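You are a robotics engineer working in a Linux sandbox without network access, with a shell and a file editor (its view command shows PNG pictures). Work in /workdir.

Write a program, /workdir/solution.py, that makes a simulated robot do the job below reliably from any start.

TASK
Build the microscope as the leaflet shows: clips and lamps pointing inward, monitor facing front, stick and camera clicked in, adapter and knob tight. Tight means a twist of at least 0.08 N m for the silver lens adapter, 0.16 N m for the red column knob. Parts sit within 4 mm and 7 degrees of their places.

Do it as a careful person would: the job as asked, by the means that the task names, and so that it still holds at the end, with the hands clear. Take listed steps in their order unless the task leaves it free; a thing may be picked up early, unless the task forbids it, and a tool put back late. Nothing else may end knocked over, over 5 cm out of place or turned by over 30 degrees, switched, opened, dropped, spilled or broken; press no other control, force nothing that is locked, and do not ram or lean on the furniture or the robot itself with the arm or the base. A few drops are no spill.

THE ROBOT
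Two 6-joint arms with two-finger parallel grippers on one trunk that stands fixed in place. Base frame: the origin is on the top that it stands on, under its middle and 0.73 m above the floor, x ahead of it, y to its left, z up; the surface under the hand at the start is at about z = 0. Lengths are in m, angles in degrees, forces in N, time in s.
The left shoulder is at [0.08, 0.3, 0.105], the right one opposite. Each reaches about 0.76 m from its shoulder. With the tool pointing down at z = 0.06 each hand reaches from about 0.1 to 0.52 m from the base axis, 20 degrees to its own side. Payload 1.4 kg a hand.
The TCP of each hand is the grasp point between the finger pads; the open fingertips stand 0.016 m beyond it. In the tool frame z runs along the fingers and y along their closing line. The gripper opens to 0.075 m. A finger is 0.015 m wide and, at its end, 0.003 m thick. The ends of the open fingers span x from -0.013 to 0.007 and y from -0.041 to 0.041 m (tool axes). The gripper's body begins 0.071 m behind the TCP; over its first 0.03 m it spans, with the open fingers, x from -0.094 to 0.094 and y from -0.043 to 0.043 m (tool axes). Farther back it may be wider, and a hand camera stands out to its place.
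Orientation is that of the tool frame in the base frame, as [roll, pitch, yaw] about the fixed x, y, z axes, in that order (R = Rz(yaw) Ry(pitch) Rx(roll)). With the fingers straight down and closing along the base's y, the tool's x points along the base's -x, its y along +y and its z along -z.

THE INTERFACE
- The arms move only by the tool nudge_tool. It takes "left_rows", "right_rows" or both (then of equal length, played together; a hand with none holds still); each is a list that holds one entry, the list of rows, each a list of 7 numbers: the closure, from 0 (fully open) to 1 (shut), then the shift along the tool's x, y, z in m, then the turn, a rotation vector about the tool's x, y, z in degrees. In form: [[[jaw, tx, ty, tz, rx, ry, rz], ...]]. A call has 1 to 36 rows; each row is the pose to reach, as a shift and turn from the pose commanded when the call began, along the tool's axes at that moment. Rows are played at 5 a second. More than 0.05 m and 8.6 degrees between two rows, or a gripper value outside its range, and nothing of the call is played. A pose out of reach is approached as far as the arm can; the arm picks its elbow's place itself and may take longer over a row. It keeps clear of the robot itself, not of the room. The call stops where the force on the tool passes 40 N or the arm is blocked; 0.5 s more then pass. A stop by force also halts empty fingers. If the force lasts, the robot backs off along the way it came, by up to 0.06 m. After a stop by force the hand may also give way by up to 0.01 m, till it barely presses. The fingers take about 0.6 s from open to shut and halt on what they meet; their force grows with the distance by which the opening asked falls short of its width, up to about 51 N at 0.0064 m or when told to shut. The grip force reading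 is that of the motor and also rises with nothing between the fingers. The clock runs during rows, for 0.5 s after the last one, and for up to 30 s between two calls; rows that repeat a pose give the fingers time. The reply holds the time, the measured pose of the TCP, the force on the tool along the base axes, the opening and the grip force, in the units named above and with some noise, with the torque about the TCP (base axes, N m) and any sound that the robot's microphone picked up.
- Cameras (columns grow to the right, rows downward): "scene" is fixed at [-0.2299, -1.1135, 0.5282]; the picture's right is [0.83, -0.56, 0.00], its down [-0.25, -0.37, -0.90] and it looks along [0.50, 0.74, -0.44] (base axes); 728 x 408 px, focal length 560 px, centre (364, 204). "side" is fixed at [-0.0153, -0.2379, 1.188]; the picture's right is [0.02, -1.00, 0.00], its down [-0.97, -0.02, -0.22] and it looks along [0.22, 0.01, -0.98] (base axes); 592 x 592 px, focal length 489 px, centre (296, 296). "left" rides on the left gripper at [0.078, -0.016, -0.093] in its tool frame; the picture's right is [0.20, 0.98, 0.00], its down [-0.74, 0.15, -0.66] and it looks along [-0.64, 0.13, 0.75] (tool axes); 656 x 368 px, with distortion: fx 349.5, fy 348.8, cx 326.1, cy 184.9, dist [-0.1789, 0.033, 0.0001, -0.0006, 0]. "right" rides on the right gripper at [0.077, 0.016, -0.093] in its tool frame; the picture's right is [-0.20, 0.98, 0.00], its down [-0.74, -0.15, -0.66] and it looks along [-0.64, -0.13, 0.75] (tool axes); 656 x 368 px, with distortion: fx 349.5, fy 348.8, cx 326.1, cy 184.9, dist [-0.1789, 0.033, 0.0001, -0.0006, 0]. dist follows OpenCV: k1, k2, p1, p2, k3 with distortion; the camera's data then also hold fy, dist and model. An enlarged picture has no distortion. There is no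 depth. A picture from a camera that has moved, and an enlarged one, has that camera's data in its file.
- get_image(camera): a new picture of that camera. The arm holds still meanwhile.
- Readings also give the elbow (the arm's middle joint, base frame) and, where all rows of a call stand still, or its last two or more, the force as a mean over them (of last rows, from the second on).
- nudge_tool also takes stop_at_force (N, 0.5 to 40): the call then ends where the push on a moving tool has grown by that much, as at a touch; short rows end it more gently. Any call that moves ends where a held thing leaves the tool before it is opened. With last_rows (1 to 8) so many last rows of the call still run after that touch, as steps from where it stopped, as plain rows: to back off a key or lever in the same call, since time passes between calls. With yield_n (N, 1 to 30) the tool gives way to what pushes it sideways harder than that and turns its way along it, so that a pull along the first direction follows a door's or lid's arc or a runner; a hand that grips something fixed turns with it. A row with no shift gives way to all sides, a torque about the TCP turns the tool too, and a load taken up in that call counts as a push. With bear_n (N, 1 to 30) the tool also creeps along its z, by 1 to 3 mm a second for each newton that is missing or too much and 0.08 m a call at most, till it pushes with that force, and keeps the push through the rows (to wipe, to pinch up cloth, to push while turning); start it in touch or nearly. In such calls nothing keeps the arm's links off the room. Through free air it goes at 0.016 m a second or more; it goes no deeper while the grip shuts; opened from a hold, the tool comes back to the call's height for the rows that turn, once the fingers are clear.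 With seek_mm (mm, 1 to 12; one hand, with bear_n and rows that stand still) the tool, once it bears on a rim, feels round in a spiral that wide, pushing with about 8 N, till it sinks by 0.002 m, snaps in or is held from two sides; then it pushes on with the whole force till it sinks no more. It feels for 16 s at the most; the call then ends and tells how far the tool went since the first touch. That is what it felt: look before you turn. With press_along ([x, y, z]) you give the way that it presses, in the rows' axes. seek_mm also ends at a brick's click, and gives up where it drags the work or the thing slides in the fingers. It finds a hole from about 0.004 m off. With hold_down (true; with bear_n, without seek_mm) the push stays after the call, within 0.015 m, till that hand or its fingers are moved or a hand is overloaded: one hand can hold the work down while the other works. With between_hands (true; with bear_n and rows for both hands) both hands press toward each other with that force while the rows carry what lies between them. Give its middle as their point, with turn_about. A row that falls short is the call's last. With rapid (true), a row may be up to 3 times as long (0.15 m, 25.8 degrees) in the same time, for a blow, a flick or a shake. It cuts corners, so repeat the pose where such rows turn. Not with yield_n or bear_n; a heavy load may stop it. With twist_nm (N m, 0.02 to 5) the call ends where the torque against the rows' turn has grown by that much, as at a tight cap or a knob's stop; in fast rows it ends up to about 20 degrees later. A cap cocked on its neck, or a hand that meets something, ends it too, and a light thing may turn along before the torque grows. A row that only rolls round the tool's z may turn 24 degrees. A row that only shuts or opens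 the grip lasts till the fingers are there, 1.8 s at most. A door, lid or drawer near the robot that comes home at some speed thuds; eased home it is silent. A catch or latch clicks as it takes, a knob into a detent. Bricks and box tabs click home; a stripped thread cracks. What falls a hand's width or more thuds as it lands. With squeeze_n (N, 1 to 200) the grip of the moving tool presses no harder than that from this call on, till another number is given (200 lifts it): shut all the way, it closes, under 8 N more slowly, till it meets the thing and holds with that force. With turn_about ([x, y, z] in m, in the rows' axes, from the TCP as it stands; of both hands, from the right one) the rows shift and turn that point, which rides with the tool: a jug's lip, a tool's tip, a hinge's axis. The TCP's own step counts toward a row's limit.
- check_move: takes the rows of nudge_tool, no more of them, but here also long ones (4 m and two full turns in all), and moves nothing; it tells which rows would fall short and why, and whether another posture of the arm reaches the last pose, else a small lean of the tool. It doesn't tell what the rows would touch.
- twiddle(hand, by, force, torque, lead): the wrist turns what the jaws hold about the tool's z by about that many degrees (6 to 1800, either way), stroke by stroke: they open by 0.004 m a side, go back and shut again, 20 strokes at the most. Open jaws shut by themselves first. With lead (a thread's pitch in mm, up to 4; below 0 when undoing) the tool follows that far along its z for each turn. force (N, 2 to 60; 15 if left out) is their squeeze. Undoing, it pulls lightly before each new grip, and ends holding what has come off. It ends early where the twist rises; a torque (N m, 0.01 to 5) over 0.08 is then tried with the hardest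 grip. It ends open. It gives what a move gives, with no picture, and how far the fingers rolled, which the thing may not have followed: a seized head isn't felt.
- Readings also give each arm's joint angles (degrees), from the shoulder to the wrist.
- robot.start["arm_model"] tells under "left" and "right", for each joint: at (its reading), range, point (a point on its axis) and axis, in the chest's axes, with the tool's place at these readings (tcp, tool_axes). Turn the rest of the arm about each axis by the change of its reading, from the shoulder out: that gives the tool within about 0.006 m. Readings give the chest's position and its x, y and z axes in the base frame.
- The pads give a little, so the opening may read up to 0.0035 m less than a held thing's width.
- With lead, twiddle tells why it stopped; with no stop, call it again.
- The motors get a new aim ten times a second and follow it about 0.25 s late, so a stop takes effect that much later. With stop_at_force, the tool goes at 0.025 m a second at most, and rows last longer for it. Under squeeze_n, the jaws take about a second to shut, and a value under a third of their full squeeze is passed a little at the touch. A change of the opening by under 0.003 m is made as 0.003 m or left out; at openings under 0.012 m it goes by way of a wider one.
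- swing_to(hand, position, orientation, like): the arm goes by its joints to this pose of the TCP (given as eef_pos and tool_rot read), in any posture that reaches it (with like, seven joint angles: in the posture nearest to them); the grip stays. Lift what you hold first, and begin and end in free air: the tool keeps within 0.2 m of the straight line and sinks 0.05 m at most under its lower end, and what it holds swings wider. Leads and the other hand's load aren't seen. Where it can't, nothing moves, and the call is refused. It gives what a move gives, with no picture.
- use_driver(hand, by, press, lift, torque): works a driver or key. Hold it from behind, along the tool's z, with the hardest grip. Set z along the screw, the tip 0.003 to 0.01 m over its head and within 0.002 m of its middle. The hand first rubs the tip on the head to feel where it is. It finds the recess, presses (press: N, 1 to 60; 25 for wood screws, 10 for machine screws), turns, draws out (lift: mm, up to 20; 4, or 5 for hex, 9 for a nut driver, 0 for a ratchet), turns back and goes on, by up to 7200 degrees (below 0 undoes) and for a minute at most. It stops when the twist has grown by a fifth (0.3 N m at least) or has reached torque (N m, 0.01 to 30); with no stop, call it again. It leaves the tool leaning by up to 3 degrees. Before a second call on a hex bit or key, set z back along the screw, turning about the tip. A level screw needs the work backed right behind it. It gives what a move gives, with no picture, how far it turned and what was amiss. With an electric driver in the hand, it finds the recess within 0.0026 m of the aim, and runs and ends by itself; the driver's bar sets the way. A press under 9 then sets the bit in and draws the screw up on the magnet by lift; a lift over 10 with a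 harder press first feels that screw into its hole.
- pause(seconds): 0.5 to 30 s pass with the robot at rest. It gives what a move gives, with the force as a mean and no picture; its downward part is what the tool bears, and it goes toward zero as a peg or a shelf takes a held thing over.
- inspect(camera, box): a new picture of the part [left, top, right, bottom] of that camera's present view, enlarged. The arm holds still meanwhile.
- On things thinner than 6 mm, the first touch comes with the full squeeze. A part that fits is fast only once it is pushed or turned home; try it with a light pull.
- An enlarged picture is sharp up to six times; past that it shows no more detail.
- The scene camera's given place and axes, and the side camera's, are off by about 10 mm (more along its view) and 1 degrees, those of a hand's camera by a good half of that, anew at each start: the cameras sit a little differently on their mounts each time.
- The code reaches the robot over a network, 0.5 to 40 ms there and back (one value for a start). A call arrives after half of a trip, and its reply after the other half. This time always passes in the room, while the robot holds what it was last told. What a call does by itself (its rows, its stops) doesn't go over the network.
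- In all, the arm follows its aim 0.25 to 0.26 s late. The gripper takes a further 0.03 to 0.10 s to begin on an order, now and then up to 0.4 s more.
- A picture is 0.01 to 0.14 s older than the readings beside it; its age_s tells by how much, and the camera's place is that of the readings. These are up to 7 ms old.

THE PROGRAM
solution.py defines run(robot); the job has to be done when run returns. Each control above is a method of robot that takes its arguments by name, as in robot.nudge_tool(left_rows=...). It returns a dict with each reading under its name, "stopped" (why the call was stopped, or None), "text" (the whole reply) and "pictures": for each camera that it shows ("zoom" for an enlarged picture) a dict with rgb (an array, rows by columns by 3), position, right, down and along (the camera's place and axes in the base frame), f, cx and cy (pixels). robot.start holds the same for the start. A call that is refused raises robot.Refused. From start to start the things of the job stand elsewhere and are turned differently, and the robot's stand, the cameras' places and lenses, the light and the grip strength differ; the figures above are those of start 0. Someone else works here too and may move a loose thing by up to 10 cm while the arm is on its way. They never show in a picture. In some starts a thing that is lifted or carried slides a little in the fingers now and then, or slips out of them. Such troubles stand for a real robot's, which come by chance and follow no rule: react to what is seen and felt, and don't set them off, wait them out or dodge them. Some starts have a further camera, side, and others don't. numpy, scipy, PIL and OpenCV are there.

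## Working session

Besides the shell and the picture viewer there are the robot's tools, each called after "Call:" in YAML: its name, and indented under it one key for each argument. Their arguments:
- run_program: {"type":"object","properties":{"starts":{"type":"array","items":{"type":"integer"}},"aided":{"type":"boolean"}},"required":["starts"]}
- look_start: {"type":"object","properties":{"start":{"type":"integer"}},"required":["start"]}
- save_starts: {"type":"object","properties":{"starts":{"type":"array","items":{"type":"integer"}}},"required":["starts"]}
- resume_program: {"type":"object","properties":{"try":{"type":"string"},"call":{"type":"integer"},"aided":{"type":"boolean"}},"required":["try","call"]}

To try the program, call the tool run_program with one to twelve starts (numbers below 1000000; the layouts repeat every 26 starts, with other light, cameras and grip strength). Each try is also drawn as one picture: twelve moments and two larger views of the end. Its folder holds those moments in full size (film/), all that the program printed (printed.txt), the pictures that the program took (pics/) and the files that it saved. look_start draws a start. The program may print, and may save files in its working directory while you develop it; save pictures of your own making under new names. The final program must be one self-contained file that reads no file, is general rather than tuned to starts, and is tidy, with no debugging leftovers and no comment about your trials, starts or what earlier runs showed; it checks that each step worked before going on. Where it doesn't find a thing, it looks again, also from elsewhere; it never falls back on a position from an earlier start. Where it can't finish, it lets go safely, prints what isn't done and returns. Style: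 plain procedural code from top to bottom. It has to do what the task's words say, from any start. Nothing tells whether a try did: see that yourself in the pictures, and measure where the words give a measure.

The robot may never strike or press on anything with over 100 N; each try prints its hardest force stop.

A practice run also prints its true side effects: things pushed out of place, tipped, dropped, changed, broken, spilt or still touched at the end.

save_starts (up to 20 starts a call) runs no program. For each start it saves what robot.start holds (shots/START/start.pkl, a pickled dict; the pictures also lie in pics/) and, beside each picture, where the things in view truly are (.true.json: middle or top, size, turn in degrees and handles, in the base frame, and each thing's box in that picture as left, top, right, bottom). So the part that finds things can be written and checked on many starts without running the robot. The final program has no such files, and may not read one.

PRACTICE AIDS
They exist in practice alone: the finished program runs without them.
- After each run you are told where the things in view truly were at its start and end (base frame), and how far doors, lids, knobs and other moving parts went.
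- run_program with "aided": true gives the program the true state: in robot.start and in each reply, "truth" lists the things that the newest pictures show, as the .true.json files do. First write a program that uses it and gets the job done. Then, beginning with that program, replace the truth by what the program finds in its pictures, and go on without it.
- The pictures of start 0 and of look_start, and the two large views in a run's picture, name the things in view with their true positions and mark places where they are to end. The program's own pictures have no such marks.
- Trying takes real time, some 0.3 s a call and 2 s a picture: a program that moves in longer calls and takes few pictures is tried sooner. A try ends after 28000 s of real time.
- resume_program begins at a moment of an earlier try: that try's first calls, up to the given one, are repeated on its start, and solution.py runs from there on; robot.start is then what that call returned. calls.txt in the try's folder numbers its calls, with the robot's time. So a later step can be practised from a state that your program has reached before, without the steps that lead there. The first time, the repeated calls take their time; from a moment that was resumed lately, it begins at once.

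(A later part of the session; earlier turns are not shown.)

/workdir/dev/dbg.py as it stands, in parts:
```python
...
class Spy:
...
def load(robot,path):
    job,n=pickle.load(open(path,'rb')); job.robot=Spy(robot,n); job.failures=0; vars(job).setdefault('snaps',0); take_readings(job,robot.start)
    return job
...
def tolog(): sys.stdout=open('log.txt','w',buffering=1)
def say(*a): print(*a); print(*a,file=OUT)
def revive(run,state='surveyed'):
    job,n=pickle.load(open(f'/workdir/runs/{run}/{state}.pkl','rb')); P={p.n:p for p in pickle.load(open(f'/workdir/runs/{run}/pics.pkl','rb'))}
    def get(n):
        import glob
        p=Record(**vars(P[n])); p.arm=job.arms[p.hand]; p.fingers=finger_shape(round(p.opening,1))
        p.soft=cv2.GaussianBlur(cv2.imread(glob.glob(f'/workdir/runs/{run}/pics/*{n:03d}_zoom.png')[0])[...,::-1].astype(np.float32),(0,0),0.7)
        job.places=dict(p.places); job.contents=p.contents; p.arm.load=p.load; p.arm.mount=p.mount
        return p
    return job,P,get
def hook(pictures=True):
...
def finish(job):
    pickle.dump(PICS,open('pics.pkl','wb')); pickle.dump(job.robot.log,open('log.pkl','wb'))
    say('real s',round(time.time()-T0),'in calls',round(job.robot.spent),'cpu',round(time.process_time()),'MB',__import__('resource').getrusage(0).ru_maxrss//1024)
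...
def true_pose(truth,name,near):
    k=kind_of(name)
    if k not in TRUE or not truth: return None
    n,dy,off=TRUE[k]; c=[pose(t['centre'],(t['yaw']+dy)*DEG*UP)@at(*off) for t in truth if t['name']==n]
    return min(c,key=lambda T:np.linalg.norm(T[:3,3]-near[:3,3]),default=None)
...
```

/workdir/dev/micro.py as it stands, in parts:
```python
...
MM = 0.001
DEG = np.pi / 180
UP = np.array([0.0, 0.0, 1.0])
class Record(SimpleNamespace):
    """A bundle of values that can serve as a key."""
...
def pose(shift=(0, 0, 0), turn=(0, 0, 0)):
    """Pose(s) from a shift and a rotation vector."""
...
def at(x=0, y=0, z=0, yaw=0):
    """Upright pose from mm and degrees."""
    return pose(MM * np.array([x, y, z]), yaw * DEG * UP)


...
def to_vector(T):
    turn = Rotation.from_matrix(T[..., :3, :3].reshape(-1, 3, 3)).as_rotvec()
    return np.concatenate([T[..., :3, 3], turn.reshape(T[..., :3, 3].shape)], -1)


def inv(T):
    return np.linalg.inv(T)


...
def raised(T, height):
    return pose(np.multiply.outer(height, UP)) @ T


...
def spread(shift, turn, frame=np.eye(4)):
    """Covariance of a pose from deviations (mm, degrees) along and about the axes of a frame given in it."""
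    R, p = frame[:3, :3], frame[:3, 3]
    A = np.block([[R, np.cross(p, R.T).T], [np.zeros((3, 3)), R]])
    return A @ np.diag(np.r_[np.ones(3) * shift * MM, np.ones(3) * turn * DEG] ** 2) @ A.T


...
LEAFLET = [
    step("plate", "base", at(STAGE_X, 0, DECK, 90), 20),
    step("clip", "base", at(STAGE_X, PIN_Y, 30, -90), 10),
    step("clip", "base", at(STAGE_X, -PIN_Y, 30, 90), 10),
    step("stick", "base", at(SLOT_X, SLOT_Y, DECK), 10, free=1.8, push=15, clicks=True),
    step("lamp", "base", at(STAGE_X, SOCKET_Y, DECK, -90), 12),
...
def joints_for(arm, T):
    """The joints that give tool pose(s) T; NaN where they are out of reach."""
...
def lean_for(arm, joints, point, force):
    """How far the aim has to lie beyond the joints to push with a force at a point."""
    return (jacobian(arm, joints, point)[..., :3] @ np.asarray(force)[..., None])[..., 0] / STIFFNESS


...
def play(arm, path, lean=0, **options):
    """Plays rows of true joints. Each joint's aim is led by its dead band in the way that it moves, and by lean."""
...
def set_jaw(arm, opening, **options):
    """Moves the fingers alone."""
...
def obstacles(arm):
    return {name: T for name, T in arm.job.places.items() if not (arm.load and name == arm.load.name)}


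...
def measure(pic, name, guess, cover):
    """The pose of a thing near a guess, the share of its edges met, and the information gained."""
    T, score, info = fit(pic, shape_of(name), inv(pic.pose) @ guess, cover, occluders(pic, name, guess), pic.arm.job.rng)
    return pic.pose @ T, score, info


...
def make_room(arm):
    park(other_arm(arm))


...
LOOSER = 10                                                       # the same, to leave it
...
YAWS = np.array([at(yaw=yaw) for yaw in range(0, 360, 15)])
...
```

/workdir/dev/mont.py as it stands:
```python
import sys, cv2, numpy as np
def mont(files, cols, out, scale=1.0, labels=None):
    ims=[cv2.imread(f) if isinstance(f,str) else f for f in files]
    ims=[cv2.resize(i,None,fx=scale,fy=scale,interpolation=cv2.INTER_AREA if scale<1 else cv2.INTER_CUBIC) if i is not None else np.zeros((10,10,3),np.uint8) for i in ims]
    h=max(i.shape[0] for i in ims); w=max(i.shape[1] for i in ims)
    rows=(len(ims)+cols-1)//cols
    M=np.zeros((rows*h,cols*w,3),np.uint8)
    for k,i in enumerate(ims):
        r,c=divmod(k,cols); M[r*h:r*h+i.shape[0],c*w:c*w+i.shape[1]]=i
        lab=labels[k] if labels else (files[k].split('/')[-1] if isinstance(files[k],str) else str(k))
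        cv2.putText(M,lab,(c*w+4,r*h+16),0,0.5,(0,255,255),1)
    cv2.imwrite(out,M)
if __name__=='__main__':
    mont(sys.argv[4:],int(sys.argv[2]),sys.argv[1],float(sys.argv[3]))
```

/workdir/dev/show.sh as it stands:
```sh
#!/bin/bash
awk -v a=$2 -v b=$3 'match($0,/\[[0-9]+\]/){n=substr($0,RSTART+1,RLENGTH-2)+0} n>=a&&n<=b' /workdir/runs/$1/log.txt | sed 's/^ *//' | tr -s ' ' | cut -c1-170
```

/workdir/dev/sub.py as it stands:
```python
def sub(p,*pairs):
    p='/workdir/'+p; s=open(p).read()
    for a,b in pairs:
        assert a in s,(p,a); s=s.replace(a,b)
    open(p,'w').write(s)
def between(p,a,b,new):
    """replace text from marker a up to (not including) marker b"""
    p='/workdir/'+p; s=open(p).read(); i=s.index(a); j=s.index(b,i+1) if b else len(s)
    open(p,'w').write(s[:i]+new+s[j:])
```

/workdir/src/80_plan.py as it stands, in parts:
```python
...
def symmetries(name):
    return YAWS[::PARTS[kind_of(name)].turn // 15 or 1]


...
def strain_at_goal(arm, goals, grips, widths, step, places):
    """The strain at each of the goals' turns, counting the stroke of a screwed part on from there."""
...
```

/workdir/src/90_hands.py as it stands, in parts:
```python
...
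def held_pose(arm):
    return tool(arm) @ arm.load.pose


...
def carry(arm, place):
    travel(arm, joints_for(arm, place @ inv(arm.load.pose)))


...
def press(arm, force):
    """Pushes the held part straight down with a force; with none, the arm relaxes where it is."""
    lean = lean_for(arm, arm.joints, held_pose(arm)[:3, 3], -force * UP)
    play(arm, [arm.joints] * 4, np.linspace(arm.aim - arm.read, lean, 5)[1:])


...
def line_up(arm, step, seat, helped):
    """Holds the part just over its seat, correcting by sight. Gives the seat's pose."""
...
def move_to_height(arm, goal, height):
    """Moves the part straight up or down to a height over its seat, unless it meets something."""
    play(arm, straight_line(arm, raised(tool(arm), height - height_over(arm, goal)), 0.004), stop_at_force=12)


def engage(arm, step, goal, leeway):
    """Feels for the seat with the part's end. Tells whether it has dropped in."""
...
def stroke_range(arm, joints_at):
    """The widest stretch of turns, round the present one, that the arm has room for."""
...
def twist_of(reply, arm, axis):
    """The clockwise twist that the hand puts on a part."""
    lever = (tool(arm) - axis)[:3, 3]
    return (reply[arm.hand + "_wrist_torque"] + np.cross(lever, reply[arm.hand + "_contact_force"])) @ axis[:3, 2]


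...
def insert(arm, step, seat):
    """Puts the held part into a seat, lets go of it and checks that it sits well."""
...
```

```bash
cd /workdir; python3 - <<'E'
import pickle,re
for run in '032_start8 032_start27 032_start36 032_start6 032_start7 032_start44 028_start4 028_start20 028_start1'.split():
    L=pickle.load(open(f'runs/{run}/log.pkl','rb')); txt=open(f'runs/{run}/log.txt').read()
    a=int(re.search(r'\[(\d+)\] saved held9',txt).group(1)); tw=[int(n) for n in re.findall(r'\[(\d+)\] twist',txt)]
    o=[]
    for n,k,kw,r in L:
        if tw[0]-4<=n<=tw[0] and r.get('truth'):
            t={x['name']:x for x in r['truth']}
            A,l=t.get('silver lens adapter'),t.get('zoom lens')
            if A and l: o.append((n,round((A['yaw']-l['yaw'])%360),A['yaw'],A['foot_top_z']))
    print(run,o)
E
cat > dev/x_thread.py <<'E'
from dbg import *
def both(job):
    t={x['name']:x for x in job.robot.truth}; return t.get('silver lens adapter'),t.get('zoom lens')
class Meter:
    def __init__(s,job): s.job=job; s.last=None; s.rel=0; s.lens=0
    def __call__(s):
        A,Z=both(s.job)
        if not(A and Z): return '?'
        cur=np.array([A['yaw'],Z['yaw']])
        if s.last is not None:
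            d=(cur-s.last+180)%360-180; s.rel-=d[0]-d[1]; s.lens-=d[1]
        s.last=cur
        return f"r{s.rel:.0f} L{s.lens:.0f} dz{(A['centre'][2]-Z['centre'][2])*1000:.0f}"
def strokes(arm,goal,total,push,M,state_):
    grip,start=state_.grip,state_.start
    def joints_at(yaws): return joints_for(arm,goal@pose(start,np.outer(yaws,DEG*UP))@grip)
    first,last=state_.range; way=np.sign(total); done=0; out=[]
    while done<abs(total):
        end,begin=(last,first) if way>0 else (first,last)
        if (state_.yaw-end)*way<=0:
            press(arm,0); set_jaw(arm,arm.load.width+LOOSER); play(arm,joints_at(np.linspace(state_.yaw,begin,15))); set_jaw(arm,0); state_.yaw=begin; M()
        by=int(min(abs(state_.yaw-end),40,abs(total)-done))
        path=joints_at(np.linspace(state_.yaw,state_.yaw-way*by,2+by//5)[1:])
        reply=play(arm,path,lean_for(arm,path,goal[:3,3],-UP*push)); state_.yaw-=way*by; done+=by
        out.append(f"{M()} {twist_of(reply,arm,goal):.2f}{' '+str(reply['heard']) if reply.get('heard') else ''}")
    return out
def trial(arm,st,M,tilt=(0,0),back=0,forward=400,push=14):
    job=arm.job; seat=st.seat@symmetries(st.kind)
    costs=strain_at_goal(arm,job.places[st.parent]@seat,arm.load.grip[None],np.array([arm.load.width]),st,obstacles(arm)); seat=seat[costs[:,0].argmin()]
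    carry(arm,raised(job.places[st.parent]@seat,st.depth+5*MM))
    for k in range(4):
        goal=line_up(arm,st,seat,False); goal=goal@pose(turn=np.r_[tilt,0]*DEG)
        if engage(arm,st,goal,0): break
        move_to_height(arm,goal,st.depth+5*MM)
    S=Record(grip=inv(arm.load.pose),start=(inv(goal)@held_pose(arm))[:3,3],yaw=0)
    S.range=stroke_range(arm,lambda yaws:joints_for(arm,goal@pose(S.start,np.outer(yaws,DEG*UP))@S.grip))
    M(); M.rel=M.lens=0; A,Z=both(job); say(f'[{job.robot.n}] TRIAL tilt',tilt,'back',back,'phase',(A['yaw']-Z['yaw'])%360,'tries',k,'h',round(S.start[2]/MM,1),M())
    if back: say('  back',*strokes(arm,goal,-back,3,M,S)[-1:])
    o=strokes(arm,goal,forward+back,push,M,S); say('  fwd',' | '.join(o[1::2]+o[-1:]))
    return goal,S
def undo(arm,st,goal,S,M,by,push=14):
    o=strokes(arm,goal,-by,push,M,S); say('  undo',' | '.join(o[1::3]+o[-1:]))
    press(arm,0); move_to_height(arm,goal,st.depth+5*MM); say('  lifted',M(),both(arm.job)[1]['centre'])
def go(robot,path,plan):
    hook(False); tolog(); job=load(robot,path); arm=next(a for a in job.arms.values() if a.load); st=LEAFLET[9]; M=Meter(job)
    try:
        make_room(arm)
        for kw in plan:
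            goal,S=trial(arm,st,M,**kw); undo(arm,st,goal,S,M,max(int(M.rel),0)+100)
    except Exception: say(traceback.format_exc()[-800:])
    finish(job)
E
cat > solution.py <<'E'
import sys; sys.path.insert(0,'/workdir/dev')
from x_thread import *
def run(robot): go(robot,'/workdir/runs/032_start8/held9.pkl',[{},{},{}])
E
```

```text
032_start8 [(459, 23, -18.0, [0.162, 0.187]), (460, 24, -17.0, [0.155, 0.181]), (461, 22, -19.0, [0.154, 0.179]), (462, 21, -19.0, [0.154, 0.179]), (463, 343, -58.0, [0.153, 0.179])]
032_start27 [(757, 334, -38.0, [0.162, 0.187]), (758, 334, -38.0, [0.157, 0.183]), (759, 338, -38.0, [0.154, 0.179]), (760, 337, -39.0, [0.154, 0.179]), (761, 298, -78.0, [0.153, 0.179])]
032_start36 [(605, 56, 73.0, [0.16, 0.185]), (606, 56, 73.0, [0.157, 0.183]), (607, 55, 72.0, [0.154, 0.179]), (608, 55, 72.0, [0.154, 0.179]), (609, 16, 33.0, [0.153, 0.179])]
032_start6 [(529, 11, 22.0, [0.162, 0.188]), (530, 11, 22.0, [0.157, 0.183]), (531, 8, 21.0, [0.154, 0.179]), (532, 7, 20.0, [0.154, 0.179]), (533, 330, -18.0, [0.154, 0.179])]
032_start7 [(482, 15, -13.0, [0.164, 0.189]), (483, 15, -13.0, [0.158, 0.183]), (484, 15, -13.0, [0.157, 0.182]), (485, 14, -14.0, [0.157, 0.182]), (486, 335, -53.0, [0.156, 0.182])]
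032_start44 [(538, 108, 62.0, [0.162, 0.187]), (539, 108, 62.0, [0.158, 0.183]), (540, 107, 61.0, [0.154, 0.179]), (541, 107, 61.0, [0.154, 0.179]), (542, 68, 22.0, [0.153, 0.179])]
028_start4 [(467, 14, -5.0, [0.16, 0.185]), (468, 14, -5.0, [0.158, 0.183]), (469, 13, -6.0, [0.158, 0.183]), (470, 13, -6.0, [0.157, 0.182]), (471, 334, -45.0, [0.157, 0.183])]
028_start20 [(459, 30, 26.0, [0.161, 0.186]), (460, 30, 26.0, [0.157, 0.182]), (461, 38, 24.0, [0.154, 0.179]), (462, 37, 23.0, [0.154, 0.179]), (463, 359, -15.0, [0.154, 0.179])]
028_start1 [(952, 336, -39.0, [0.161, 0.187]), (953, 336, -39.0, [0.157, 0.182]), (954, 336, -39.0, [0.157, 0.182]), (955, 336, -39.0, [0.157, 0.182]), (956, 296, -79.0, [0.157, 0.182])]
```

Call:
resume_program:
  try: "032_start8"
  call: 453
  aided: true

```text
start 8: the program ran to its end; ended at 1172 s after 213 calls; force stops 0; side effects: none; picture: runs/033_start8/film.png
truly, at the start (base frame, m): blue stage plate middle [0.153, -0.134, 0.005], turned -81.0 degrees; stage clip middle [0.221, 0.048, 0.007], turned -90.0 degrees; spot lamp middle [0.324, -0.018, 0.051], turned 0.0 degrees; stage clip middle [0.258, -0.102, 0.007], turned -124.0 degrees; spot lamp middle [0.324, -0.078, 0.051], turned 0.0 degrees; long column sleeve middle [0.379, -0.131, 0.039], turned -71.0 degrees; short column sleeve middle [0.392, -0.074, 0.023], turned -72.0 degrees; focus arm middle [0.279, -0.471, 0.014], turned -87.0 degrees; zoom lens middle [0.226, -0.584, 0.046], turned -100.0 degrees; grey monitor bracket middle [0.408, -0.535, 0.011], turned -77.0 degrees; small monitor middle [0.431, -0.71, 0.045], turned -61.0 degrees; red memory stick middle [0.314, -0.136, 0.031], turned -90.0 degrees; silver lens adapter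 middle [0.22, -0.716, 0.012], turned -123.0 degrees; blue camera middle [0.306, -0.56, 0.021], turned -54.0 degrees; red column knob middle [0.339, -0.676, 0.009], turned -103.0 degrees; white dock middle [0.36, 0.295, 0.026], turned -90.0 degrees
truly, at the end (base frame, m): blue stage plate middle [0.241, -0.319, 0.025], turned 90.0 degrees; stage clip middle [0.241, -0.353, 0.037], turned 86.0 degrees; spot lamp middle [0.24, -0.388, 0.053], turned 90.0 degrees; stage clip middle [0.241, -0.286, 0.037], turned -91.0 degrees; spot lamp middle [0.241, -0.25, 0.053], turned -90.0 degrees; long column sleeve middle [0.334, -0.32, 0.059], turned -90.0 degrees; short column sleeve middle [0.392, -0.074, 0.023], turned -72.0 degrees; focus arm middle [0.285, -0.319, 0.111], turned -90.0 degrees; zoom lens middle [0.241, -0.32, 0.112], turned -125.0 degrees; grey monitor bracket middle [0.408, -0.535, 0.011], turned -77.0 degrees; small monitor middle [0.431, -0.71, 0.045], turned -61.0 degrees; red memory stick middle [0.318, -0.258, 0.033], turned -92.0 degrees; silver lens adapter middle [0.239, -0.32, 0.166], turned 107.0 degrees; blue camera middle [0.306, -0.56, 0.021], turned -54.0 degrees; red column knob middle [0.339, -0.676, 0.009], turned -103.0 degrees; microscope base middle [0.266, -0.319, 0.101], turned -90.0 degrees
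[463] TRIAL tilt (0, 0) back 0 phase 22.0 tries 0 h 1.5 r0 L0 dz55
  fwd r74 L0 dz55 0.10 | r149 L5 dz55 0.07 | r194 L5 dz55 0.14 | r272 L7 dz54 0.15 | r305 L19 dz53 0.12 | r370 L24 dz54 0.10 | r370 L24 dz54 0.10
  undo r297 L23 dz54 -0.08 | r205 L-4 dz54 -0.10 | r176 L-59 dz54 -0.06 | r90 L-64 dz54 -0.09 | r6 L-64 dz55 -0.08 | r-9 L-69 dz55 -0.07
  lifted r-9 L-69 dz63 [0.24, -0.32, 0.112]
[531] TRIAL tilt (0, 0) back 0 phase 86.0 tries 0 h 1.1 r0 L0 dz54
  fwd r62 L12 dz55 0.16 | r62 L96 dz55 0.15 | r62 L141 dz55 0.15 | r109 L172 dz54 0.08 | r143 L184 dz54 0.18 | r166 L235 dz54 0.16 | r166 L235 dz54 0.16
  undo r123 L205 dz54 -0.13 | r68 L141 dz55 -0.13 | r61 L80 dz55 -0.12 | r61 L80 dz55 -0.12
  lifted r62 L79 dz54 [0.239, -0.32, 0.121]
[625] TRIAL tilt (0, 0) back 0 phase 25.0 tries 0 h 3.5 r0 L0 dz55
  fwd r43 L30 dz54 0.11 | r73 L29 dz55 0.08 | r70 L60 dz54 0.07 | r145 L60 dz54 0.08 | r161 L90 dz54 0.08 | r177 L90 dz54 0.08
  undo r98 L89 dz54 -0.08 | r136 L90 dz54 -0.02 | r148 L81 dz54 0.03 | r148 L81 dz54 0.03
  lifted r153 L82 dz54 [0.241, -0.32, 0.112]
real s 2019 in calls 1086 cpu 6 MB 287
```

```bash
cd /workdir; python3 - <<'E'
import pickle,re
for run,lo,hi,h in (('032_start8',462,530,'right'),('032_start27',760,815,'left'),('032_start36',608,660,'left'),('033_start8',463,600,'right')):
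    L=pickle.load(open(f'runs/{run}/log.pkl','rb')); o=[];prev=None
    for n,k,kw,r in L:
        if lo<=n<=hi and k=='nudge_tool':
            op=r[h+'_opening']*1000
            if op<42 and (prev is None or prev>42): o.append(f"{n}:{op:.1f} z{r[h+'_eef_pos'][2]*1000:.1f}")
            prev=op
    print(run,*o)
E
ls runs/033_start8/pics | wc -l; ls runs/033_start8/pics | tail -5; tail -3 runs/033_start8/calls.txt
```

```text
032_start8 462:34.3 z173.6 468:34.6 z171.7 476:34.3 z171.4 484:34.8 z173.0 492:34.3 z172.0 500:38.3 z170.5 508:34.3 z171.9 520:38.6 z170.2
032_start27 760:34.3 z172.7 766:34.3 z169.6 774:34.3 z169.6 782:38.6 z167.6 790:34.3 z169.5 798:34.3 z169.6 808:34.3 z169.0
032_start36 608:38.1 z314.4
033_start8 463:34.3 z173.6 469:34.8 z172.5 477:34.3 z171.7 485:34.3 z172.4 493:34.6 z170.5 501:34.8 z170.9 509:34.8 z171.1 517:34.6 z171.0 537:38.3 z168.8 545:34.6 z171.0 553:34.6 z171.0 561:34.6 z169.8 569:38.3 z168.5
38
654_zoom.png
665_zoom.json
665_zoom.png
666_zoom.json
666_zoom.png
664 1168.9 s nudge_tool
665 1170.3 s nudge_tool
666 1171.5 s nudge_tool
```

```bash
cd /workdir; cat dev/clips.py; grep -h "CLIP\|turned\|>>" runs/032_start*/log.txt | sed 's/^ *//; s/err=.*yaw/yaw/' | tr -s ' ' | tr '\n' ';' | cut -c1-5000
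```

```text
"""clip yaw relative to plate over time"""
import pickle,sys,numpy as np,re
for run in sys.argv[1:]:
    L=pickle.load(open(f'/workdir/runs/{run}/log.pkl','rb')); print('##',run); 
    steps=[(int(n),k) for k,n in re.findall(r'===== (\D+) \S+ \d+\n\[(\d+)\]',open(f'/workdir/runs/{run}/log.txt').read())]
    last={}; out=[]; py=None
    for n,k,kw,r in L:
        tr=r.get('truth') or []
        P=[t for t in tr if 'plate' in t['name'] and t['centre'][2]>0.02 and t['centre'][2]<0.028]
        while steps and steps[0][0]<=n: out.append('\n'+steps.pop(0)[1]+':')
        if not P: continue
        p=P[0]
        if py is None or abs(py[2]-p['yaw'])>0.8 or np.hypot(py[0]-p['centre'][0],py[1]-p['centre'][1])>0.0015: py=(*p['centre'][:2],p['yaw']); out.append(f"{n}:P({py[0]*1000:.0f},{py[1]*1000:.0f},{py[2]:.0f})")
        for t in tr:
            if 'clip' in t['name'] and 0.034<t['centre'][2]<0.04 and np.hypot(*(np.array(t['centre'][:2])-p['centre'][:2]))<0.05:
                side='L' if t['centre'][1]>p['centre'][1] else 'R'; y=(t['yaw']-p['yaw']+90)%180-90
                if abs(last.get(side,99)-y)>0.9: last[side]=y; out.append(f'{n}:{side}{y:+.0f}')
    print(*out)
[181] >> Stopped: not found: lens. Not fitted: plate, clip, clip, stick, lamp, lamp, long sleeve, focus arm, lens, adapter, camera, short sleeve, bracket, knob, monitor.;[149] >> Fitting the clip: the first clip is not where it was.;[211] CLIP second clip -10.0 true yaw=10.0;[223] turned second clip -10.0;[225] CLIP second clip -0.1 true yaw=0.0;[227] CLIP first clip 0.9 true yaw=-1.0;[360] >> Fitting the stick: the stick does not go in.;[482] >> Fitting the stick: the stick does not go in.;[821] CLIP second clip -0.1 true yaw=0.0;[823] CLIP first clip 1.0 true yaw=-1.0;[857] CLIP second clip 0.2 true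 yaw=0.0;[859] CLIP first clip 1.7 true yaw=-1.0;[1151] >> Fitting the monitor: the hand does not get to its place.;[1182] CLIP second clip 0.4 true yaw=0.0;[1184] CLIP first clip 1.4 true yaw=-1.0;[1184] >> The microscope is built.;[258] CLIP second clip -0.9 true yaw=0.9;[260] CLIP first clip -2.7 true yaw=2.9;[274] turned first clip -2.7;[276] CLIP first clip 6.8 true yaw=-7.1;[296] turned first clip 6.8;[298] CLIP first clip -3.0 true yaw=3.9;[312] turned first clip -3.0;[314] CLIP first clip -8.1 true yaw=7.9;[329] turned first clip -8.1;[331] CLIP first clip -1.1 true yaw=0.9;[716] CLIP second clip -1.2 true yaw=0.9;[718] CLIP first clip -4.0 true yaw=3.9;[750] CLIP second clip -1.5 true yaw=0.9;[752] CLIP first clip -3.8 true yaw=3.9;[799] >> Fitting the bracket: the bracket is not where it was.;[1173] CLIP second clip -1.5 true yaw=0.9;[1175] CLIP first clip -3.5 true yaw=3.9;[1175] >> The microscope is built.;[205] CLIP first clip -0.5 true yaw=-0.2;[207] CLIP second clip -2.5 true yaw=2.8;[385] >> Fitting the focus arm: the hand does not get to its place.;[407] >> Fitting the focus arm: the hand does not get to its place.;[429] >> Fitting the focus arm: the hand does not get to its place.;[645] CLIP first clip 1.9 true yaw=-2.2;[647] CLIP second clip -4.0 true yaw=3.8;[693] CLIP first clip 1.7 true yaw=-2.2;[695] CLIP second clip -2.8 true yaw=3.8;[733] >> Fitting the bracket: the bracket is not where it was.;[1046] CLIP first clip 0.9 true yaw=-2.2;[1048] CLIP second clip -3.0 true yaw=3.8;[1048] >> The microscope is built.;[196] CLIP second clip 35.9 true yaw=115.2;[208] turned second clip 35.9;[210] CLIP second clip 59.2 true yaw=159.2;[222] turned second clip 59.2;[224] CLIP second clip 59.9 true yaw=167.2;[237] turned second clip 59.9;[239] CLIP second clip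 59.9 true yaw=-133.8;[252] turned second clip 59.9;[254] CLIP second clip 75.2 true yaw=-74.8;[268] turned second clip 75.2;[271] CLIP first clip 2.6 true yaw=-2.8;[283] turned first clip 2.6;[285] CLIP first clip 0.6 true yaw=0.2;[639] CLIP second clip -2.8 true yaw=2.2;[641] CLIP first clip 2.8 true yaw=-1.8;[701] CLIP second clip -2.9 true yaw=2.2;[703] CLIP first clip 2.2 true yaw=-1.8;[1149] CLIP second clip -3.3 true yaw=2.2;[1151] CLIP first clip 2.4 true yaw=-1.8;[1151] >> The microscope is built.;[225] CLIP first clip -1.4 true yaw=0.9;[228] CLIP second clip 39.2 true yaw=-39.1;[241] turned second clip 39.2;[243] CLIP second clip 2.7 true yaw=-2.1;[255] turned second clip 2.7;[257] CLIP second clip -1.4 true yaw=0.9;[618] CLIP first clip -5.2 true yaw=4.9;[623] >> Straightening the first clip: the first clip is not where it was.;[628] CLIP first clip -6.4 true yaw=4.9;[643] turned first clip -6.4;[646] CLIP first clip 1.3 true yaw=-2.1;[648] CLIP second clip 3.0 true yaw=-3.1;[716] CLIP first clip -1.5 true yaw=0.9;[718] CLIP second clip 6.1 true yaw=-5.1;[733] turned second clip 6.1;[735] CLIP second clip -10.9 true yaw=10.9;[748] turned second clip -10.9;[750] CLIP second clip 0.3 true yaw=-0.1;[1095] CLIP first clip -1.3 true yaw=-0.1;[1097] CLIP second clip 0.5 true yaw=-0.1;[1097] >> The microscope is built.;[199] CLIP second clip -2.6 true yaw=3.2;[213] turned second clip -2.6;[215] CLIP second clip 0.1 true yaw=-0.8;[217] CLIP first clip -1.3 true yaw=2.2;[559] CLIP second clip 0.4 true yaw=-0.8;[561] CLIP first clip -1.5 true yaw=2.2;[592] CLIP second clip -0.1 true yaw=-0.8;[594] CLIP first clip -1.3 true yaw=2.2;[628] >> Fitting the bracket: the bracket is not where it was.;[916] CLIP second clip 0.3 true yaw=-0.8;[918] CLIP first clip -1.2 true yaw=2.2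;[918] >> The microscope is built.;[124] >> Fitting the plate: the arm was stopped on its way.;[167] >> Fitting the plate: the plate was not found again.;[208] >> Fitting the plate: the plate was not found again.;[248] >> Fitting the plate: the plate was not found again.;[287] >> Fitting the plate: the plate was not found again.;[327] >> Fitting the plate: the plate was not found again.;[367] >> Fitting the plate: the plate was not found again.;[408] >> Fitting the plate: the plate was not found again.;[409] >> Stopped: the plate could not be fitted. Not fitted: plate, clip, clip, stick, lamp, lamp, long sleeve, focus arm, lens, adapter, camera, short sleeve, bracket, knob, monitor.;
```

```bash
cd /workdir; python3 dev/clips.py 032_start36 032_start7 | grep -v ":$" | cut -c1-600; sh dev/show.sh 032_start36 260 331 | grep -v " clip 0\.[0-9]* d=" ; sh dev/show.sh 032_start7 618 628 | cut -c1-140 | tail -32;  sh dev/show.sh 032_start7 718 750 | grep -v " clip 0\.[0-9]* d="
```

```text
## 032_start36

plate: 177:P(290,-69,-91) 
clip: 212:L+0 
clip: 248:R-1 249:R-2 269:R+3 271:R+6 273:P(290,-70,-90) 273:R+7 273:L-1 291:R+3 293:R-3 294:R-4 307:R-11 309:R-8 324:R-9 326:R-1 
stick: 
lamp: 
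lamp: 
long sleeve: 
focus arm: 
lens: 
adapter: 630:R-3 630:L-2 671:R-4 671:L-1 
camera: 
short sleeve: 
bracket: 
knob: 
## 032_start7

plate: 162:P(240,-320,89) 
clip: 189:L+1 192:L+0 
clip: 216:R+40 236:R+42 238:R+4 239:R+3 250:R+2 252:R+0 
stick: 
lamp: 
lamp: 
long sleeve: 
focus arm: 
lens: 
adapter: 489:P(240,-320,90) 489:L-1 489:R-1 490:R-2 497:L-2 497:R+0 505:L-3 521:R+2 523:L-4 529:R+3 601:L-5 638:L-6 640:L+0 641:L+1 642:L+2 
camera: 701:L+4 701:R+2 711:L+2 711:R+4 712:P(242,-320,90) 712:L-1 712:R+5 728:L+0 728:R+0 732:R-7 733:R-11 745:R+0 
short sleeve: 
bracket: 
knob: 
[260] CLIP first clip -2.7 true err=[-0. 0.3 -0. ] tilt=[0. 0.] yaw=2.9
[270] load True [-2.1 0.2 -1.1 -0. 0. -0. ]
[270] close_on r tool [ 292.97 -117.04 48.96] q [ 54. 12. 24. -33. 15. -79.] F [-0.9, -0.8, 0.0] M [0.01, -0.02, -0.02] open 13.9 t 514.9
[274] turned first clip -2.7
[274] clear_view right ('first clip',) 0.83
[276] CLIP first clip 6.8 true err=[-0. 0.2 -0. ] tilt=[0. 0.] yaw=-7.1
[292] load True [-0. -0.2 -0. -0. -0. 0. ]
[292] close_on l tool [ 290.61 -109.53 45.22] q [-60. 51. -40. -19. 9. 43.] F [0.1, 1.7, 2.0] M [-0.02, 0.04, 0.02] open 13.3 t 558.1
[296] turned first clip 6.8
[296] clear_view left ('first clip',) 0.83
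[298] CLIP first clip -3.0 true err=[ 0.2 0.2 -0. ] tilt=[0. 0.] yaw=3.9
[308] load True [-1.3 0.1 -1.6 -0. 0. -0. ]
[308] close_on r tool [ 290.62 -117.11 47.91] q [ 46. 14. 18. -30. 2. -56.] F [0.5, -0.1, 1.0] M [0.0, -0.01, 0.04] open 13.0 t 598.0
[312] turned first clip -3.0
[312] clear_view right ('first clip',) 0.83
[314] CLIP first clip -8.1 true err=[-0. 0.2 -0. ] tilt=[0. 0.] yaw=7.9
[325] load True [ 0.3 0.1 -0.6 -0.1 -0.4 0.1]
[325] close_on r tool [ 289.34 -114.32 48.97] q [ 25. 3. 33. -38. -11. 107.] F [-2.4, -1.9, 0.5] M [0.06, -0.03, 0.01] open 13.2 t 626.0
[329] turned first clip -8.1
[329] clear_view right ('first clip',) 0.84
[331] CLIP first clip -1.1 true err=[ 0.6 -0.7 -0. ] tilt=[0. 0.] yaw=0.9
===== stick 634.8 774
[331] saved before3
[331] PLAN stick 0.06 l+48
[618] CLIP first clip -5.2 true err=[-1. 0.2 -0. ] tilt=[0. 0.] yaw=4.9
[623] l first clip 0.00 d=[ 0. -0. -0. -0. 0. -0.] err=[-1. 0.2 -0. ] tilt=[ 0. -0.] yaw=-0.3
[623] >> Straightening the first clip: the first clip is not where it was.
File "/workdir/dev/micro.py", line 1953, in straighten_clips
turn_clip(job, name, goal, turn)
~~~~~~~~~^^^^^^^^^^^^^^^^^^^^^^^
File "/workdir/dev/dbg.py", line 109, in g
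def g(*a,**k): r=f0(*a,**k); f(r,*a,**k); return r
~~^^^^^^^^
File "/workdir/dev/micro.py", line 1839, in turn_clip
come_in(arm, name, place, grip, opening)
~~~~~~~^^^^^^^^^^^^^^^^^^^^^^^^^^^^^^^^^
File "/workdir/dev/micro.py", line 1500, in come_in
raise Trouble(f"the {name} is not where it was")

[623] - l tool [ 239.43 -234.76 62.22] q [-66. 32. 7. -95. 28. 17.] F [0.0, 2.2, 1.5] M [0.04, 0.03, -0.02] open 21.9 t 1088.7
[623] - r tool [ 179.28 -612.07 317.32] q [-71. -22. 8. -48. -1. -0.] F [0.3, 1.9, -2.3] M [0.0, -0.04, -0.05] open 51.8 t 1088.7
[623] saved trouble623
camera [ 298. -581. 21.] yaw -102.0 tilt 0
[626] clear_view left ('first clip',) 0.83
[628] l first clip 0.45 d=[0.3 0.7 0.4 0.1 0. 0.4] err=[-0.8 -0.6 0.4] tilt=[-0. 0.1] yaw=-54.7
[628] l first clip 0.46 d=[ 0.4 0.6 0.4 0. -0. -0.3] err=[-0.8 -0.6 0.4] tilt=[-0. 0.] yaw=-43.4
[628] l first clip 0.47 d=[ 0.6 0.6 0.4 0. -0. 0.1] err=[-0.8 -0.6 0.4] tilt=[-0. 0.] yaw=-31.0
[628] l first clip 0.48 d=[ 0.6 0.4 0.4 0. -0. -0.1] err=[-0.8 -0.5 0.4] tilt=[-0. 0.1] yaw=-19.2
[628] l first clip 0.67 d=[ 0.7 0.2 0.4 0.1 -0.1 5.6] err=[-0.9 -0.5 0.4] tilt=[-0. 0.1] yaw=-1.4
[628] l first clip 0.67 d=[ 0.7 0. 0.4 0. -0. -5.4] err=[-0.9 -0.5 0.4] tilt=[-0. 0.] yaw=-0.5
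[628] l first clip 0.50 d=[ 0.8 -0.1 0.4 0. -0. 0.1] err=[-0.9 -0.5 0.4] tilt=[-0. 0.] yaw=17.1
[628] l first clip 0.52 d=[ 0.8 -0.2 0.4 0. -0. -0.8] err=[-0.8 -0.5 0.4] tilt=[-0. 0.] yaw=28.1
[628] l first clip 0.54 d=[ 0.7 -0.4 0.4 -0. -0. -0.4] err=[-0.8 -0.5 0.4] tilt=[-0. 0.] yaw=40.5
[628] l first clip 0.59 d=[ 0.6 -0.5 0.4 -0. -0. -0.1] err=[-0.8 -0.5 0.4] tilt=[-0. 0.] yaw=52.8
[628] l first clip 0.63 d=[ 0.5 -0.6 0.4 -0. -0. -0.1] err=[-0.8 -0.5 0.4] tilt=[-0. 0.1] yaw=64.8
[628] CLIP first clip -6.4 true err=[-1. 0.2 -0. ] tilt=[0. 0.] yaw=4.9
[718] CLIP second clip 6.1 true err=[-2.1 0.9 -0. ] tilt=[0. 0.] yaw=-5.1
[729] load True [-0. -0.1 -0. -0. 0. 0. ]
[729] close_on r tool [ 239.95 -364.52 52.18] q [-71. -33. 70. -41. -39. 88.] F [0.8, -0.4, -0.4] M [-0.01, 0.04, 0.01] open 13.2 t 1305.0
[733] turned second clip 6.1
[733] clear_view right ('second clip',) 0.83
[735] CLIP second clip -10.9 true err=[-1.9 0.8 -0. ] tilt=[0. 0.] yaw=10.9
[744] load True [-0.1 -0. -0.7 -0. -0.2 -0. ]
[744] close_on r tool [ 240.48 -364.84 50.03] q [-65. -37. 69. -38. -32. 103.] F [0.3, -2.1, 0.8] M [0.03, 0.03, 0.02] open 13.0 t 1330.8
[748] turned second clip -10.9
[748] clear_view right ('second clip',) 0.83
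[750] CLIP second clip 0.3 true err=[-2.1 1. -0. ] tilt=[0. 0.] yaw=-0.1
===== short sleeve 1342.4 1837
[750] saved before11
[750] PLAN short sleeve 0.10 r+24
```

```bash
cd /workdir/dev; cat > t_tongue.py <<'E'
from dbg import *
import re,glob
def sweep(pic,name,T):
    fits=[measure(pic,name,g,spread((0.7,0.7,0.7),(0.3,0.3,6))) for g in T@YAWS]
    return np.array([(to_vector(inv(T)@F)[5]/DEG,s,i[5,5]) for F,s,i in fits])
out=[]
for run in sys.argv[1:]:
    txt=open(f'/workdir/runs/{run}/log.txt').read(); job,P,get=revive(run)
    cases=[('turn',int(n),k) for n,k in re.findall(r'\[(\d+)\] CLIP (\w+ clip)',txt)][::3]
    cases+=[('held',int(n),k) for n,k in re.findall(r'\[(\d+)\] . (\w+ clip) .*\n.*load .*\n.*close_on',txt)]
    cases+=[('come',int(n),k) for n,k in re.findall(r'\[(\d+)\] . (\w+ clip) 0',txt)][:1]
    for what,n,name in cases:
        pic=get(n); near=job.places[name] if what!='held' else pic.pose@inv(pic.mount)@pic.load.pose
        W=true_pose(pic.truth,name,near)
        if W is None: continue
        T=near@at(yaw=(np.arctan2(W[1,0],W[0,0])-np.arctan2(near[1,0],near[0,0]))/DEG)
        if what!='held': T=pose(W[:3,3]-T[:3,3])@T
        T,s,_=measure(pic,name,T,spread(2,0.3))
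        r=sweep(pic,name,T); out.append((run,what,n,r))
        o=[]
        for key in (r[:,1],r[:,2],r[:,1]*r[:,2]):
            b=key.argmax(); far=np.abs((r[:,0]-r[b,0]+180)%360-180)>20; o.append(f'{r[b,0]:6.1f} x{key[b]/key[far].max():.2f}')
        print(run[-7:],what,n,f'{s:.2f}',*o,sep=' | ')
E
python3 t_tongue.py 032_start6 032_start7 032_start27 032_start36 032_start8 032_start44
```

```text
_start6 | turn | 196 | 0.32 |  -28.7 x1.08 | -152.5 x1.24 | -152.5 x1.23Traceback (most recent call last):
  File "/workdir/dev/t_tongue.py", line 13, in <module>
    pic=get(n); near=job.places[name] if what!='held' else pic.pose@inv(pic.mount)@pic.load.pose
  File "/workdir/dev/dbg.py", line 47, in get
    p.soft=cv2.GaussianBlur(cv2.imread(glob.glob(f'/workdir/runs/{run}/pics/*{n:03d}_zoom.png')[0])[...,::-1].astype(np.float32),(0,0),0.7)
                                       ~~~~~~~~~~~~~~~~~~~~~~~~~~~~~~~~~~~~~~~~~~~~~~~~~~~~~~~~^^^
IndexError: list index out of range
```

```bash
cd /workdir/runs; ls 032_start6/pics | wc -l; ls 032_start6/pics | sed -n '1,400p' | grep png | tr '\n' ' ' | cut -c1-2500; ls 032_start6/fits | wc -l
```

```text
530
000_left.png 000_right.png 000_scene.png 000_side.png 008_zoom.png 014_zoom.png 020_zoom.png 022_zoom.png 025_zoom.png 027_zoom.png 030_zoom.png 032_zoom.png 034_zoom.png 037_zoom.png 039_zoom.png 042_zoom.png 044_zoom.png 046_zoom.png 049_zoom.png 051_zoom.png 054_zoom.png 061_zoom.png 065_zoom.png 069_zoom.png 072_zoom.png 074_zoom.png 077_zoom.png 079_zoom.png 081_zoom.png 084_zoom.png 086_zoom.png 089_zoom.png 091_zoom.png 093_zoom.png 096_zoom.png 100_zoom.png 102_zoom.png 104_zoom.png 1066_zoom.png 1067_zoom.png 1070_zoom.png 1072_zoom.png 107_zoom.png 1081_zoom.png 1084_zoom.png 1085_zoom.png 1089_zoom.png 1097_zoom.png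 1099_zoom.png 1107_zoom.png 1109_zoom.png 1111_zoom.png 1114_zoom.png 1116_zoom.png 111_zoom.png 1124_zoom.png 1127_zoom.png 1130_zoom.png 1131_zoom.png 1139_zoom.png 113_zoom.png 1140_zoom.png 1143_zoom.png 1144_zoom.png 1157_zoom.png 1158_zoom.png 115_zoom.png 1166_zoom.png 1167_zoom.png 117_zoom.png 1180_zoom.png 1181_zoom.png 1183_zoom.png 1184_zoom.png 1209_zoom.png 120_zoom.png 1210_zoom.png 1212_zoom.png 1214_zoom.png 122_zoom.png 124_zoom.png 126_zoom.png 129_zoom.png 131_zoom.png 133_zoom.png 135_zoom.png 140_zoom.png 142_zoom.png 146_zoom.png 148_zoom.png 150_zoom.png 151_zoom.png 155_zoom.png 156_zoom.png 166_zoom.png 167_zoom.png 170_zoom.png 173_zoom.png 177_zoom.png 179_zoom.png 181_zoom.png 182_zoom.png 185_zoom.png 186_zoom.png 196_zoom.png 197_zoom.png 199_zoom.png 201_zoom.png 205_zoom.png 208_zoom.png 210_zoom.png 211_zoom.png 215_zoom.png 216_zoom.png 226_zoom.png 227_zoom.png 229_zoom.png 232_zoom.png 234_zoom.png 238_zoom.png 244_zoom.png 248_zoom.png 250_zoom.png 253_zoom.png 259_zoom.png 263_zoom.png 265_zoom.png 268_zoom.png 276_zoom.png 279_zoom.png 281_zoom.png 284_zoom.png 292_zoom.png 295_zoom.png 297_zoom.png 302_zoom.png 310_zoom.png 314_zoom.png 316_zoom.png 319_zoom.png 325_zoom.png 328_zoom.png 330_zoom.png 339_zoom.png 342_zoom.png 343_zoom.png 345_zoom.png 346_zoom.png 357_zoom.png 358_zoom.png 361_zoom.png 363_zoom.png 372_zoom.png 375_zoom.png 376_zoom.png 378_zoom.png 379_zoom.png 385_zoom.png 386_zoom.png 396_zoom.png 397_zoom.png 399_zoom.png 401_zoom.png 405_zoom.png 408_zoom.png 409_zoom.png 411_zoom.png 412_zoom.png 421_zoom.png 422_zoom.png 425_zoom.png 426_zoom.png 441_zoom.png 442_zoom.png 446_zoom.png 448_zoom.png 452_zoom.png 454_zoom.png 456_zoom.png 457_zoom.png 464_zoom.png 465_zoom.png 484_zoom.png 485_zoom.png 488_zoom.png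 490_zoom.png 493_zoom.png 495_zoom.png 498_zoom.png 499_zo
243
```

```bash
cd /workdir/dev; python3 - <<'E'
from sub import *
sub('dev/dbg.py',("""    def get(n):
        import glob
""","""    import glob
    files=sorted(glob.glob(f'/workdir/runs/{run}/pics/*_zoom.png'),key=lambda f:int(os.path.basename(f).split('_')[0]))
    calls=[n for n,k,kw,r in pickle.load(open(f'/workdir/runs/{run}/log.pkl','rb')) if k=='inspect']; files=dict(zip(calls[::-1],files[::-1]))
    def get(n):
"""),("glob.glob(f'/workdir/runs/{run}/pics/*{n:03d}_zoom.png')[0]","files[n]"))
E
python3 t_tongue.py 032_start6 032_start7 032_start27 032_start36 032_start8 032_start44; grep -v "nudge_tool\|inspect" ../runs/032_start6/calls.txt | head -8
```

```text
_start6 | turn | 196 | 0.64 |    1.0 x1.34 |    1.0 x7.58 |    1.0 x11.47
_start6 | turn | 239 | 0.56 |    0.8 x1.25 |    0.8 x5.69 |    0.8 x8.38
_start6 | turn | 285 | 0.75 |    0.5 x1.26 |    0.3 x11.02 |    0.3 x14.82
_start6 | turn | 701 | 0.62 |   -0.4 x1.29 |   -0.2 x11.19 |   -0.2 x17.60
_start6 | turn | 1151 | 0.71 |    0.5 x1.16 |    0.4 x5.06 |    0.4 x6.27
_start6 | held | 147 | 0.65 |   -0.3 x1.09 |    0.2 x11.55 |   -0.0 x14.84
_start6 | held | 174 | 0.54 |    0.4 x1.16 |    0.4 x16.78 |    0.4 x24.40
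_start6 | held | 204 | 0.69 |    0.3 x1.15 |    0.3 x27.86 |    0.3 x54.53
_start6 | held | 218 | 0.66 |  -75.0 x1.04 |    0.2 x4.94 |    0.2 x7.62
_start6 | held | 232 | 0.56 |   -0.5 x1.14 |   -0.5 x6.81 |   -0.5 x12.04
_start6 | held | 247 | 0.57 |    0.0 x1.05 |   29.8 x3.22 |   29.8 x3.35
_start6 | held | 263 | 0.66 |   -0.1 x1.08 |   -0.1 x7.94 |   -0.1 x11.10
_start6 | held | 279 | 0.56 |    1.1 x1.30 |    1.1 x15.05 |    1.1 x34.32
_start6 | come | 141 | 0.72 |    0.0 x1.23 |    0.2 x23.35 |    0.2 x32.93
_start7 | turn | 225 | 0.67 |   -0.3 x1.27 |   -0.3 x7.05 |   -0.3 x10.99
_start7 | turn | 257 | 0.65 |   -0.3 x1.40 |   -0.3 x18.23 |   -0.3 x30.13
_start7 | turn | 646 | 0.62 |   -0.6 x1.21 |    0.0 x2.84 |    0.0 x3.99
_start7 | turn | 718 | 0.59 |    0.6 x1.17 |    0.4 x7.80 |    0.4 x9.46
_start7 | turn | 1095 | 0.66 |   -1.0 x1.05 |   -1.0 x2.78 |   -1.0 x3.78
_start7 | held | 180 | 0.58 |   -0.1 x1.30 |   -0.1 x21.74 |   -0.1 x50.20
_start7 | held | 204 | 0.49 |    0.1 x1.26 |   -0.8 x17.29 |   -0.8 x30.17
_start7 | held | 237 | 0.61 |   -0.1 x1.41 |   -0.1 x19.02 |   -0.1 x44.22
_start7 | held | 251 | 0.69 |    0.2 x1.31 |    0.2 x32.92 |    0.2 x68.58
_start7 | held | 639 | 0.00 |  -74.3 x1.52 |  -16.4 x1.12 |  -60.6 x1.35
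_start7 | held | 729 | 0.60 |   -0.1 x1.04 |    0.0 x14.00 |    0.0 x27.68
_start7 | held | 744 | 0.64 |    0.1 x1.06 |    0.1 x20.91 |    0.1 x27.13
_start7 | come | 172 | 0.56 |   -0.5 x1.14 |    1.4 x9.02 |    1.4 x12.16
start27 | turn | 211 | 0.70 |   -0.1 x1.33 |    0.0 x14.11 |    0.0 x22.37
start27 | turn | 821 | 0.66 |   -0.0 x1.25 |   -0.0 x13.54 |   -0.0 x19.34
start27 | turn | 859 | 0.68 |    0.8 x1.11 |   -0.9 x4.23 |    0.8 x5.07
start27 | held | 165 | 0.41 |   -1.8 x1.02 |   -1.8 x16.62 |   -1.8 x25.67
start27 | held | 187 | 0.53 |    0.8 x1.13 |    0.8 x77.09 |    0.8 x154.66
start27 | held | 219 | 0.62 |    0.1 x1.23 |    0.1 x20.64 |    0.1 x42.56
start27 | come | 147 | 0.59 |   -0.4 x1.29 |    1.3 x13.28 |    1.3 x18.78
start36 | turn | 258 | 0.78 |   -0.0 x1.44 |   -0.0 x11.04 |   -0.0 x15.99
start36 | turn | 298 | 0.66 |    0.7 x1.35 |    0.6 x21.00 |    0.6 x32.15
start36 | turn | 716 | 0.70 |   -0.2 x1.22 |   -0.1 x10.99 |   -0.1 x15.71
start36 | turn | 752 | 0.66 |   -0.0 x1.28 |   -0.3 x7.00 |   -0.3 x9.96
start36 | held | 198 | 0.60 |   45.0 x1.04 |   -0.4 x48.63 |   -0.4 x51.08
start36 | held | 236 | 0.56 |    0.1 x1.03 |  134.9 x1.02 |    0.1 x1.56
start36 | held | 270 | 0.57 |    0.5 x1.03 |    0.5 x1.79 |    0.5 x2.82
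start36 | held | 292 | 0.76 |   -0.1 x1.13 |   -0.2 x41.71 |   -0.2 x65.79
start36 | held | 308 | 0.62 |   -0.3 x1.02 |   -0.3 x3.35 |   -0.3 x5.59
start36 | held | 325 | 0.70 |   -0.2 x1.46 |   -0.2 x29.56 |   -0.2 x59.61
start36 | come | 187 | 0.60 |   -0.6 x1.24 |   -0.7 x26.51 |   -0.7 x36.44
_start8 | turn | 199 | 0.69 |    0.4 x1.37 |    0.3 x11.64 |    0.3 x16.08
_start8 | turn | 559 | 0.57 |   -0.3 x1.28 |   -0.3 x6.48 |   -0.3 x10.08
_start8 | turn | 594 | 0.59 |    0.4 x1.15 |    0.1 x6.36 |    0.1 x9.04
_start8 | held | 142 | 0.53 |   -0.4 x1.01 |   -0.4 x27.53 |   -0.4 x47.34
_start8 | held | 174 | 0.51 |    0.4 x1.44 |    0.8 x358.81 |    0.8 x852.87
_start8 | held | 209 | 0.59 |  -30.0 x1.01 |   -0.6 x2.84 |   -0.6 x4.23
_start8 | come | 137 | 0.52 |    0.3 x1.06 |    0.3 x20.02 |    0.3 x22.17
start44 | turn | 205 | 0.61 |   -0.5 x1.31 |   -0.3 x14.79 |   -0.3 x23.13
start44 | turn | 647 | 0.66 |   -0.1 x1.22 |   -0.2 x36.66 |   -0.2 x48.44
start44 | turn | 1046 | 0.63 |   -1.0 x1.19 |   -1.0 x3.95 |   -1.0 x5.78
start44 | held | 155 | 0.70 |   45.0 x1.00 |   -0.1 x36.89 |   -0.1 x41.30
start44 | held | 180 | 0.63 |    0.6 x1.14 |    0.6 x25.18 |    0.6 x31.57
start44 | come | 150 | 0.69 |   -0.3 x1.28 |   -0.3 x44.45 |   -0.3 x62.29
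```

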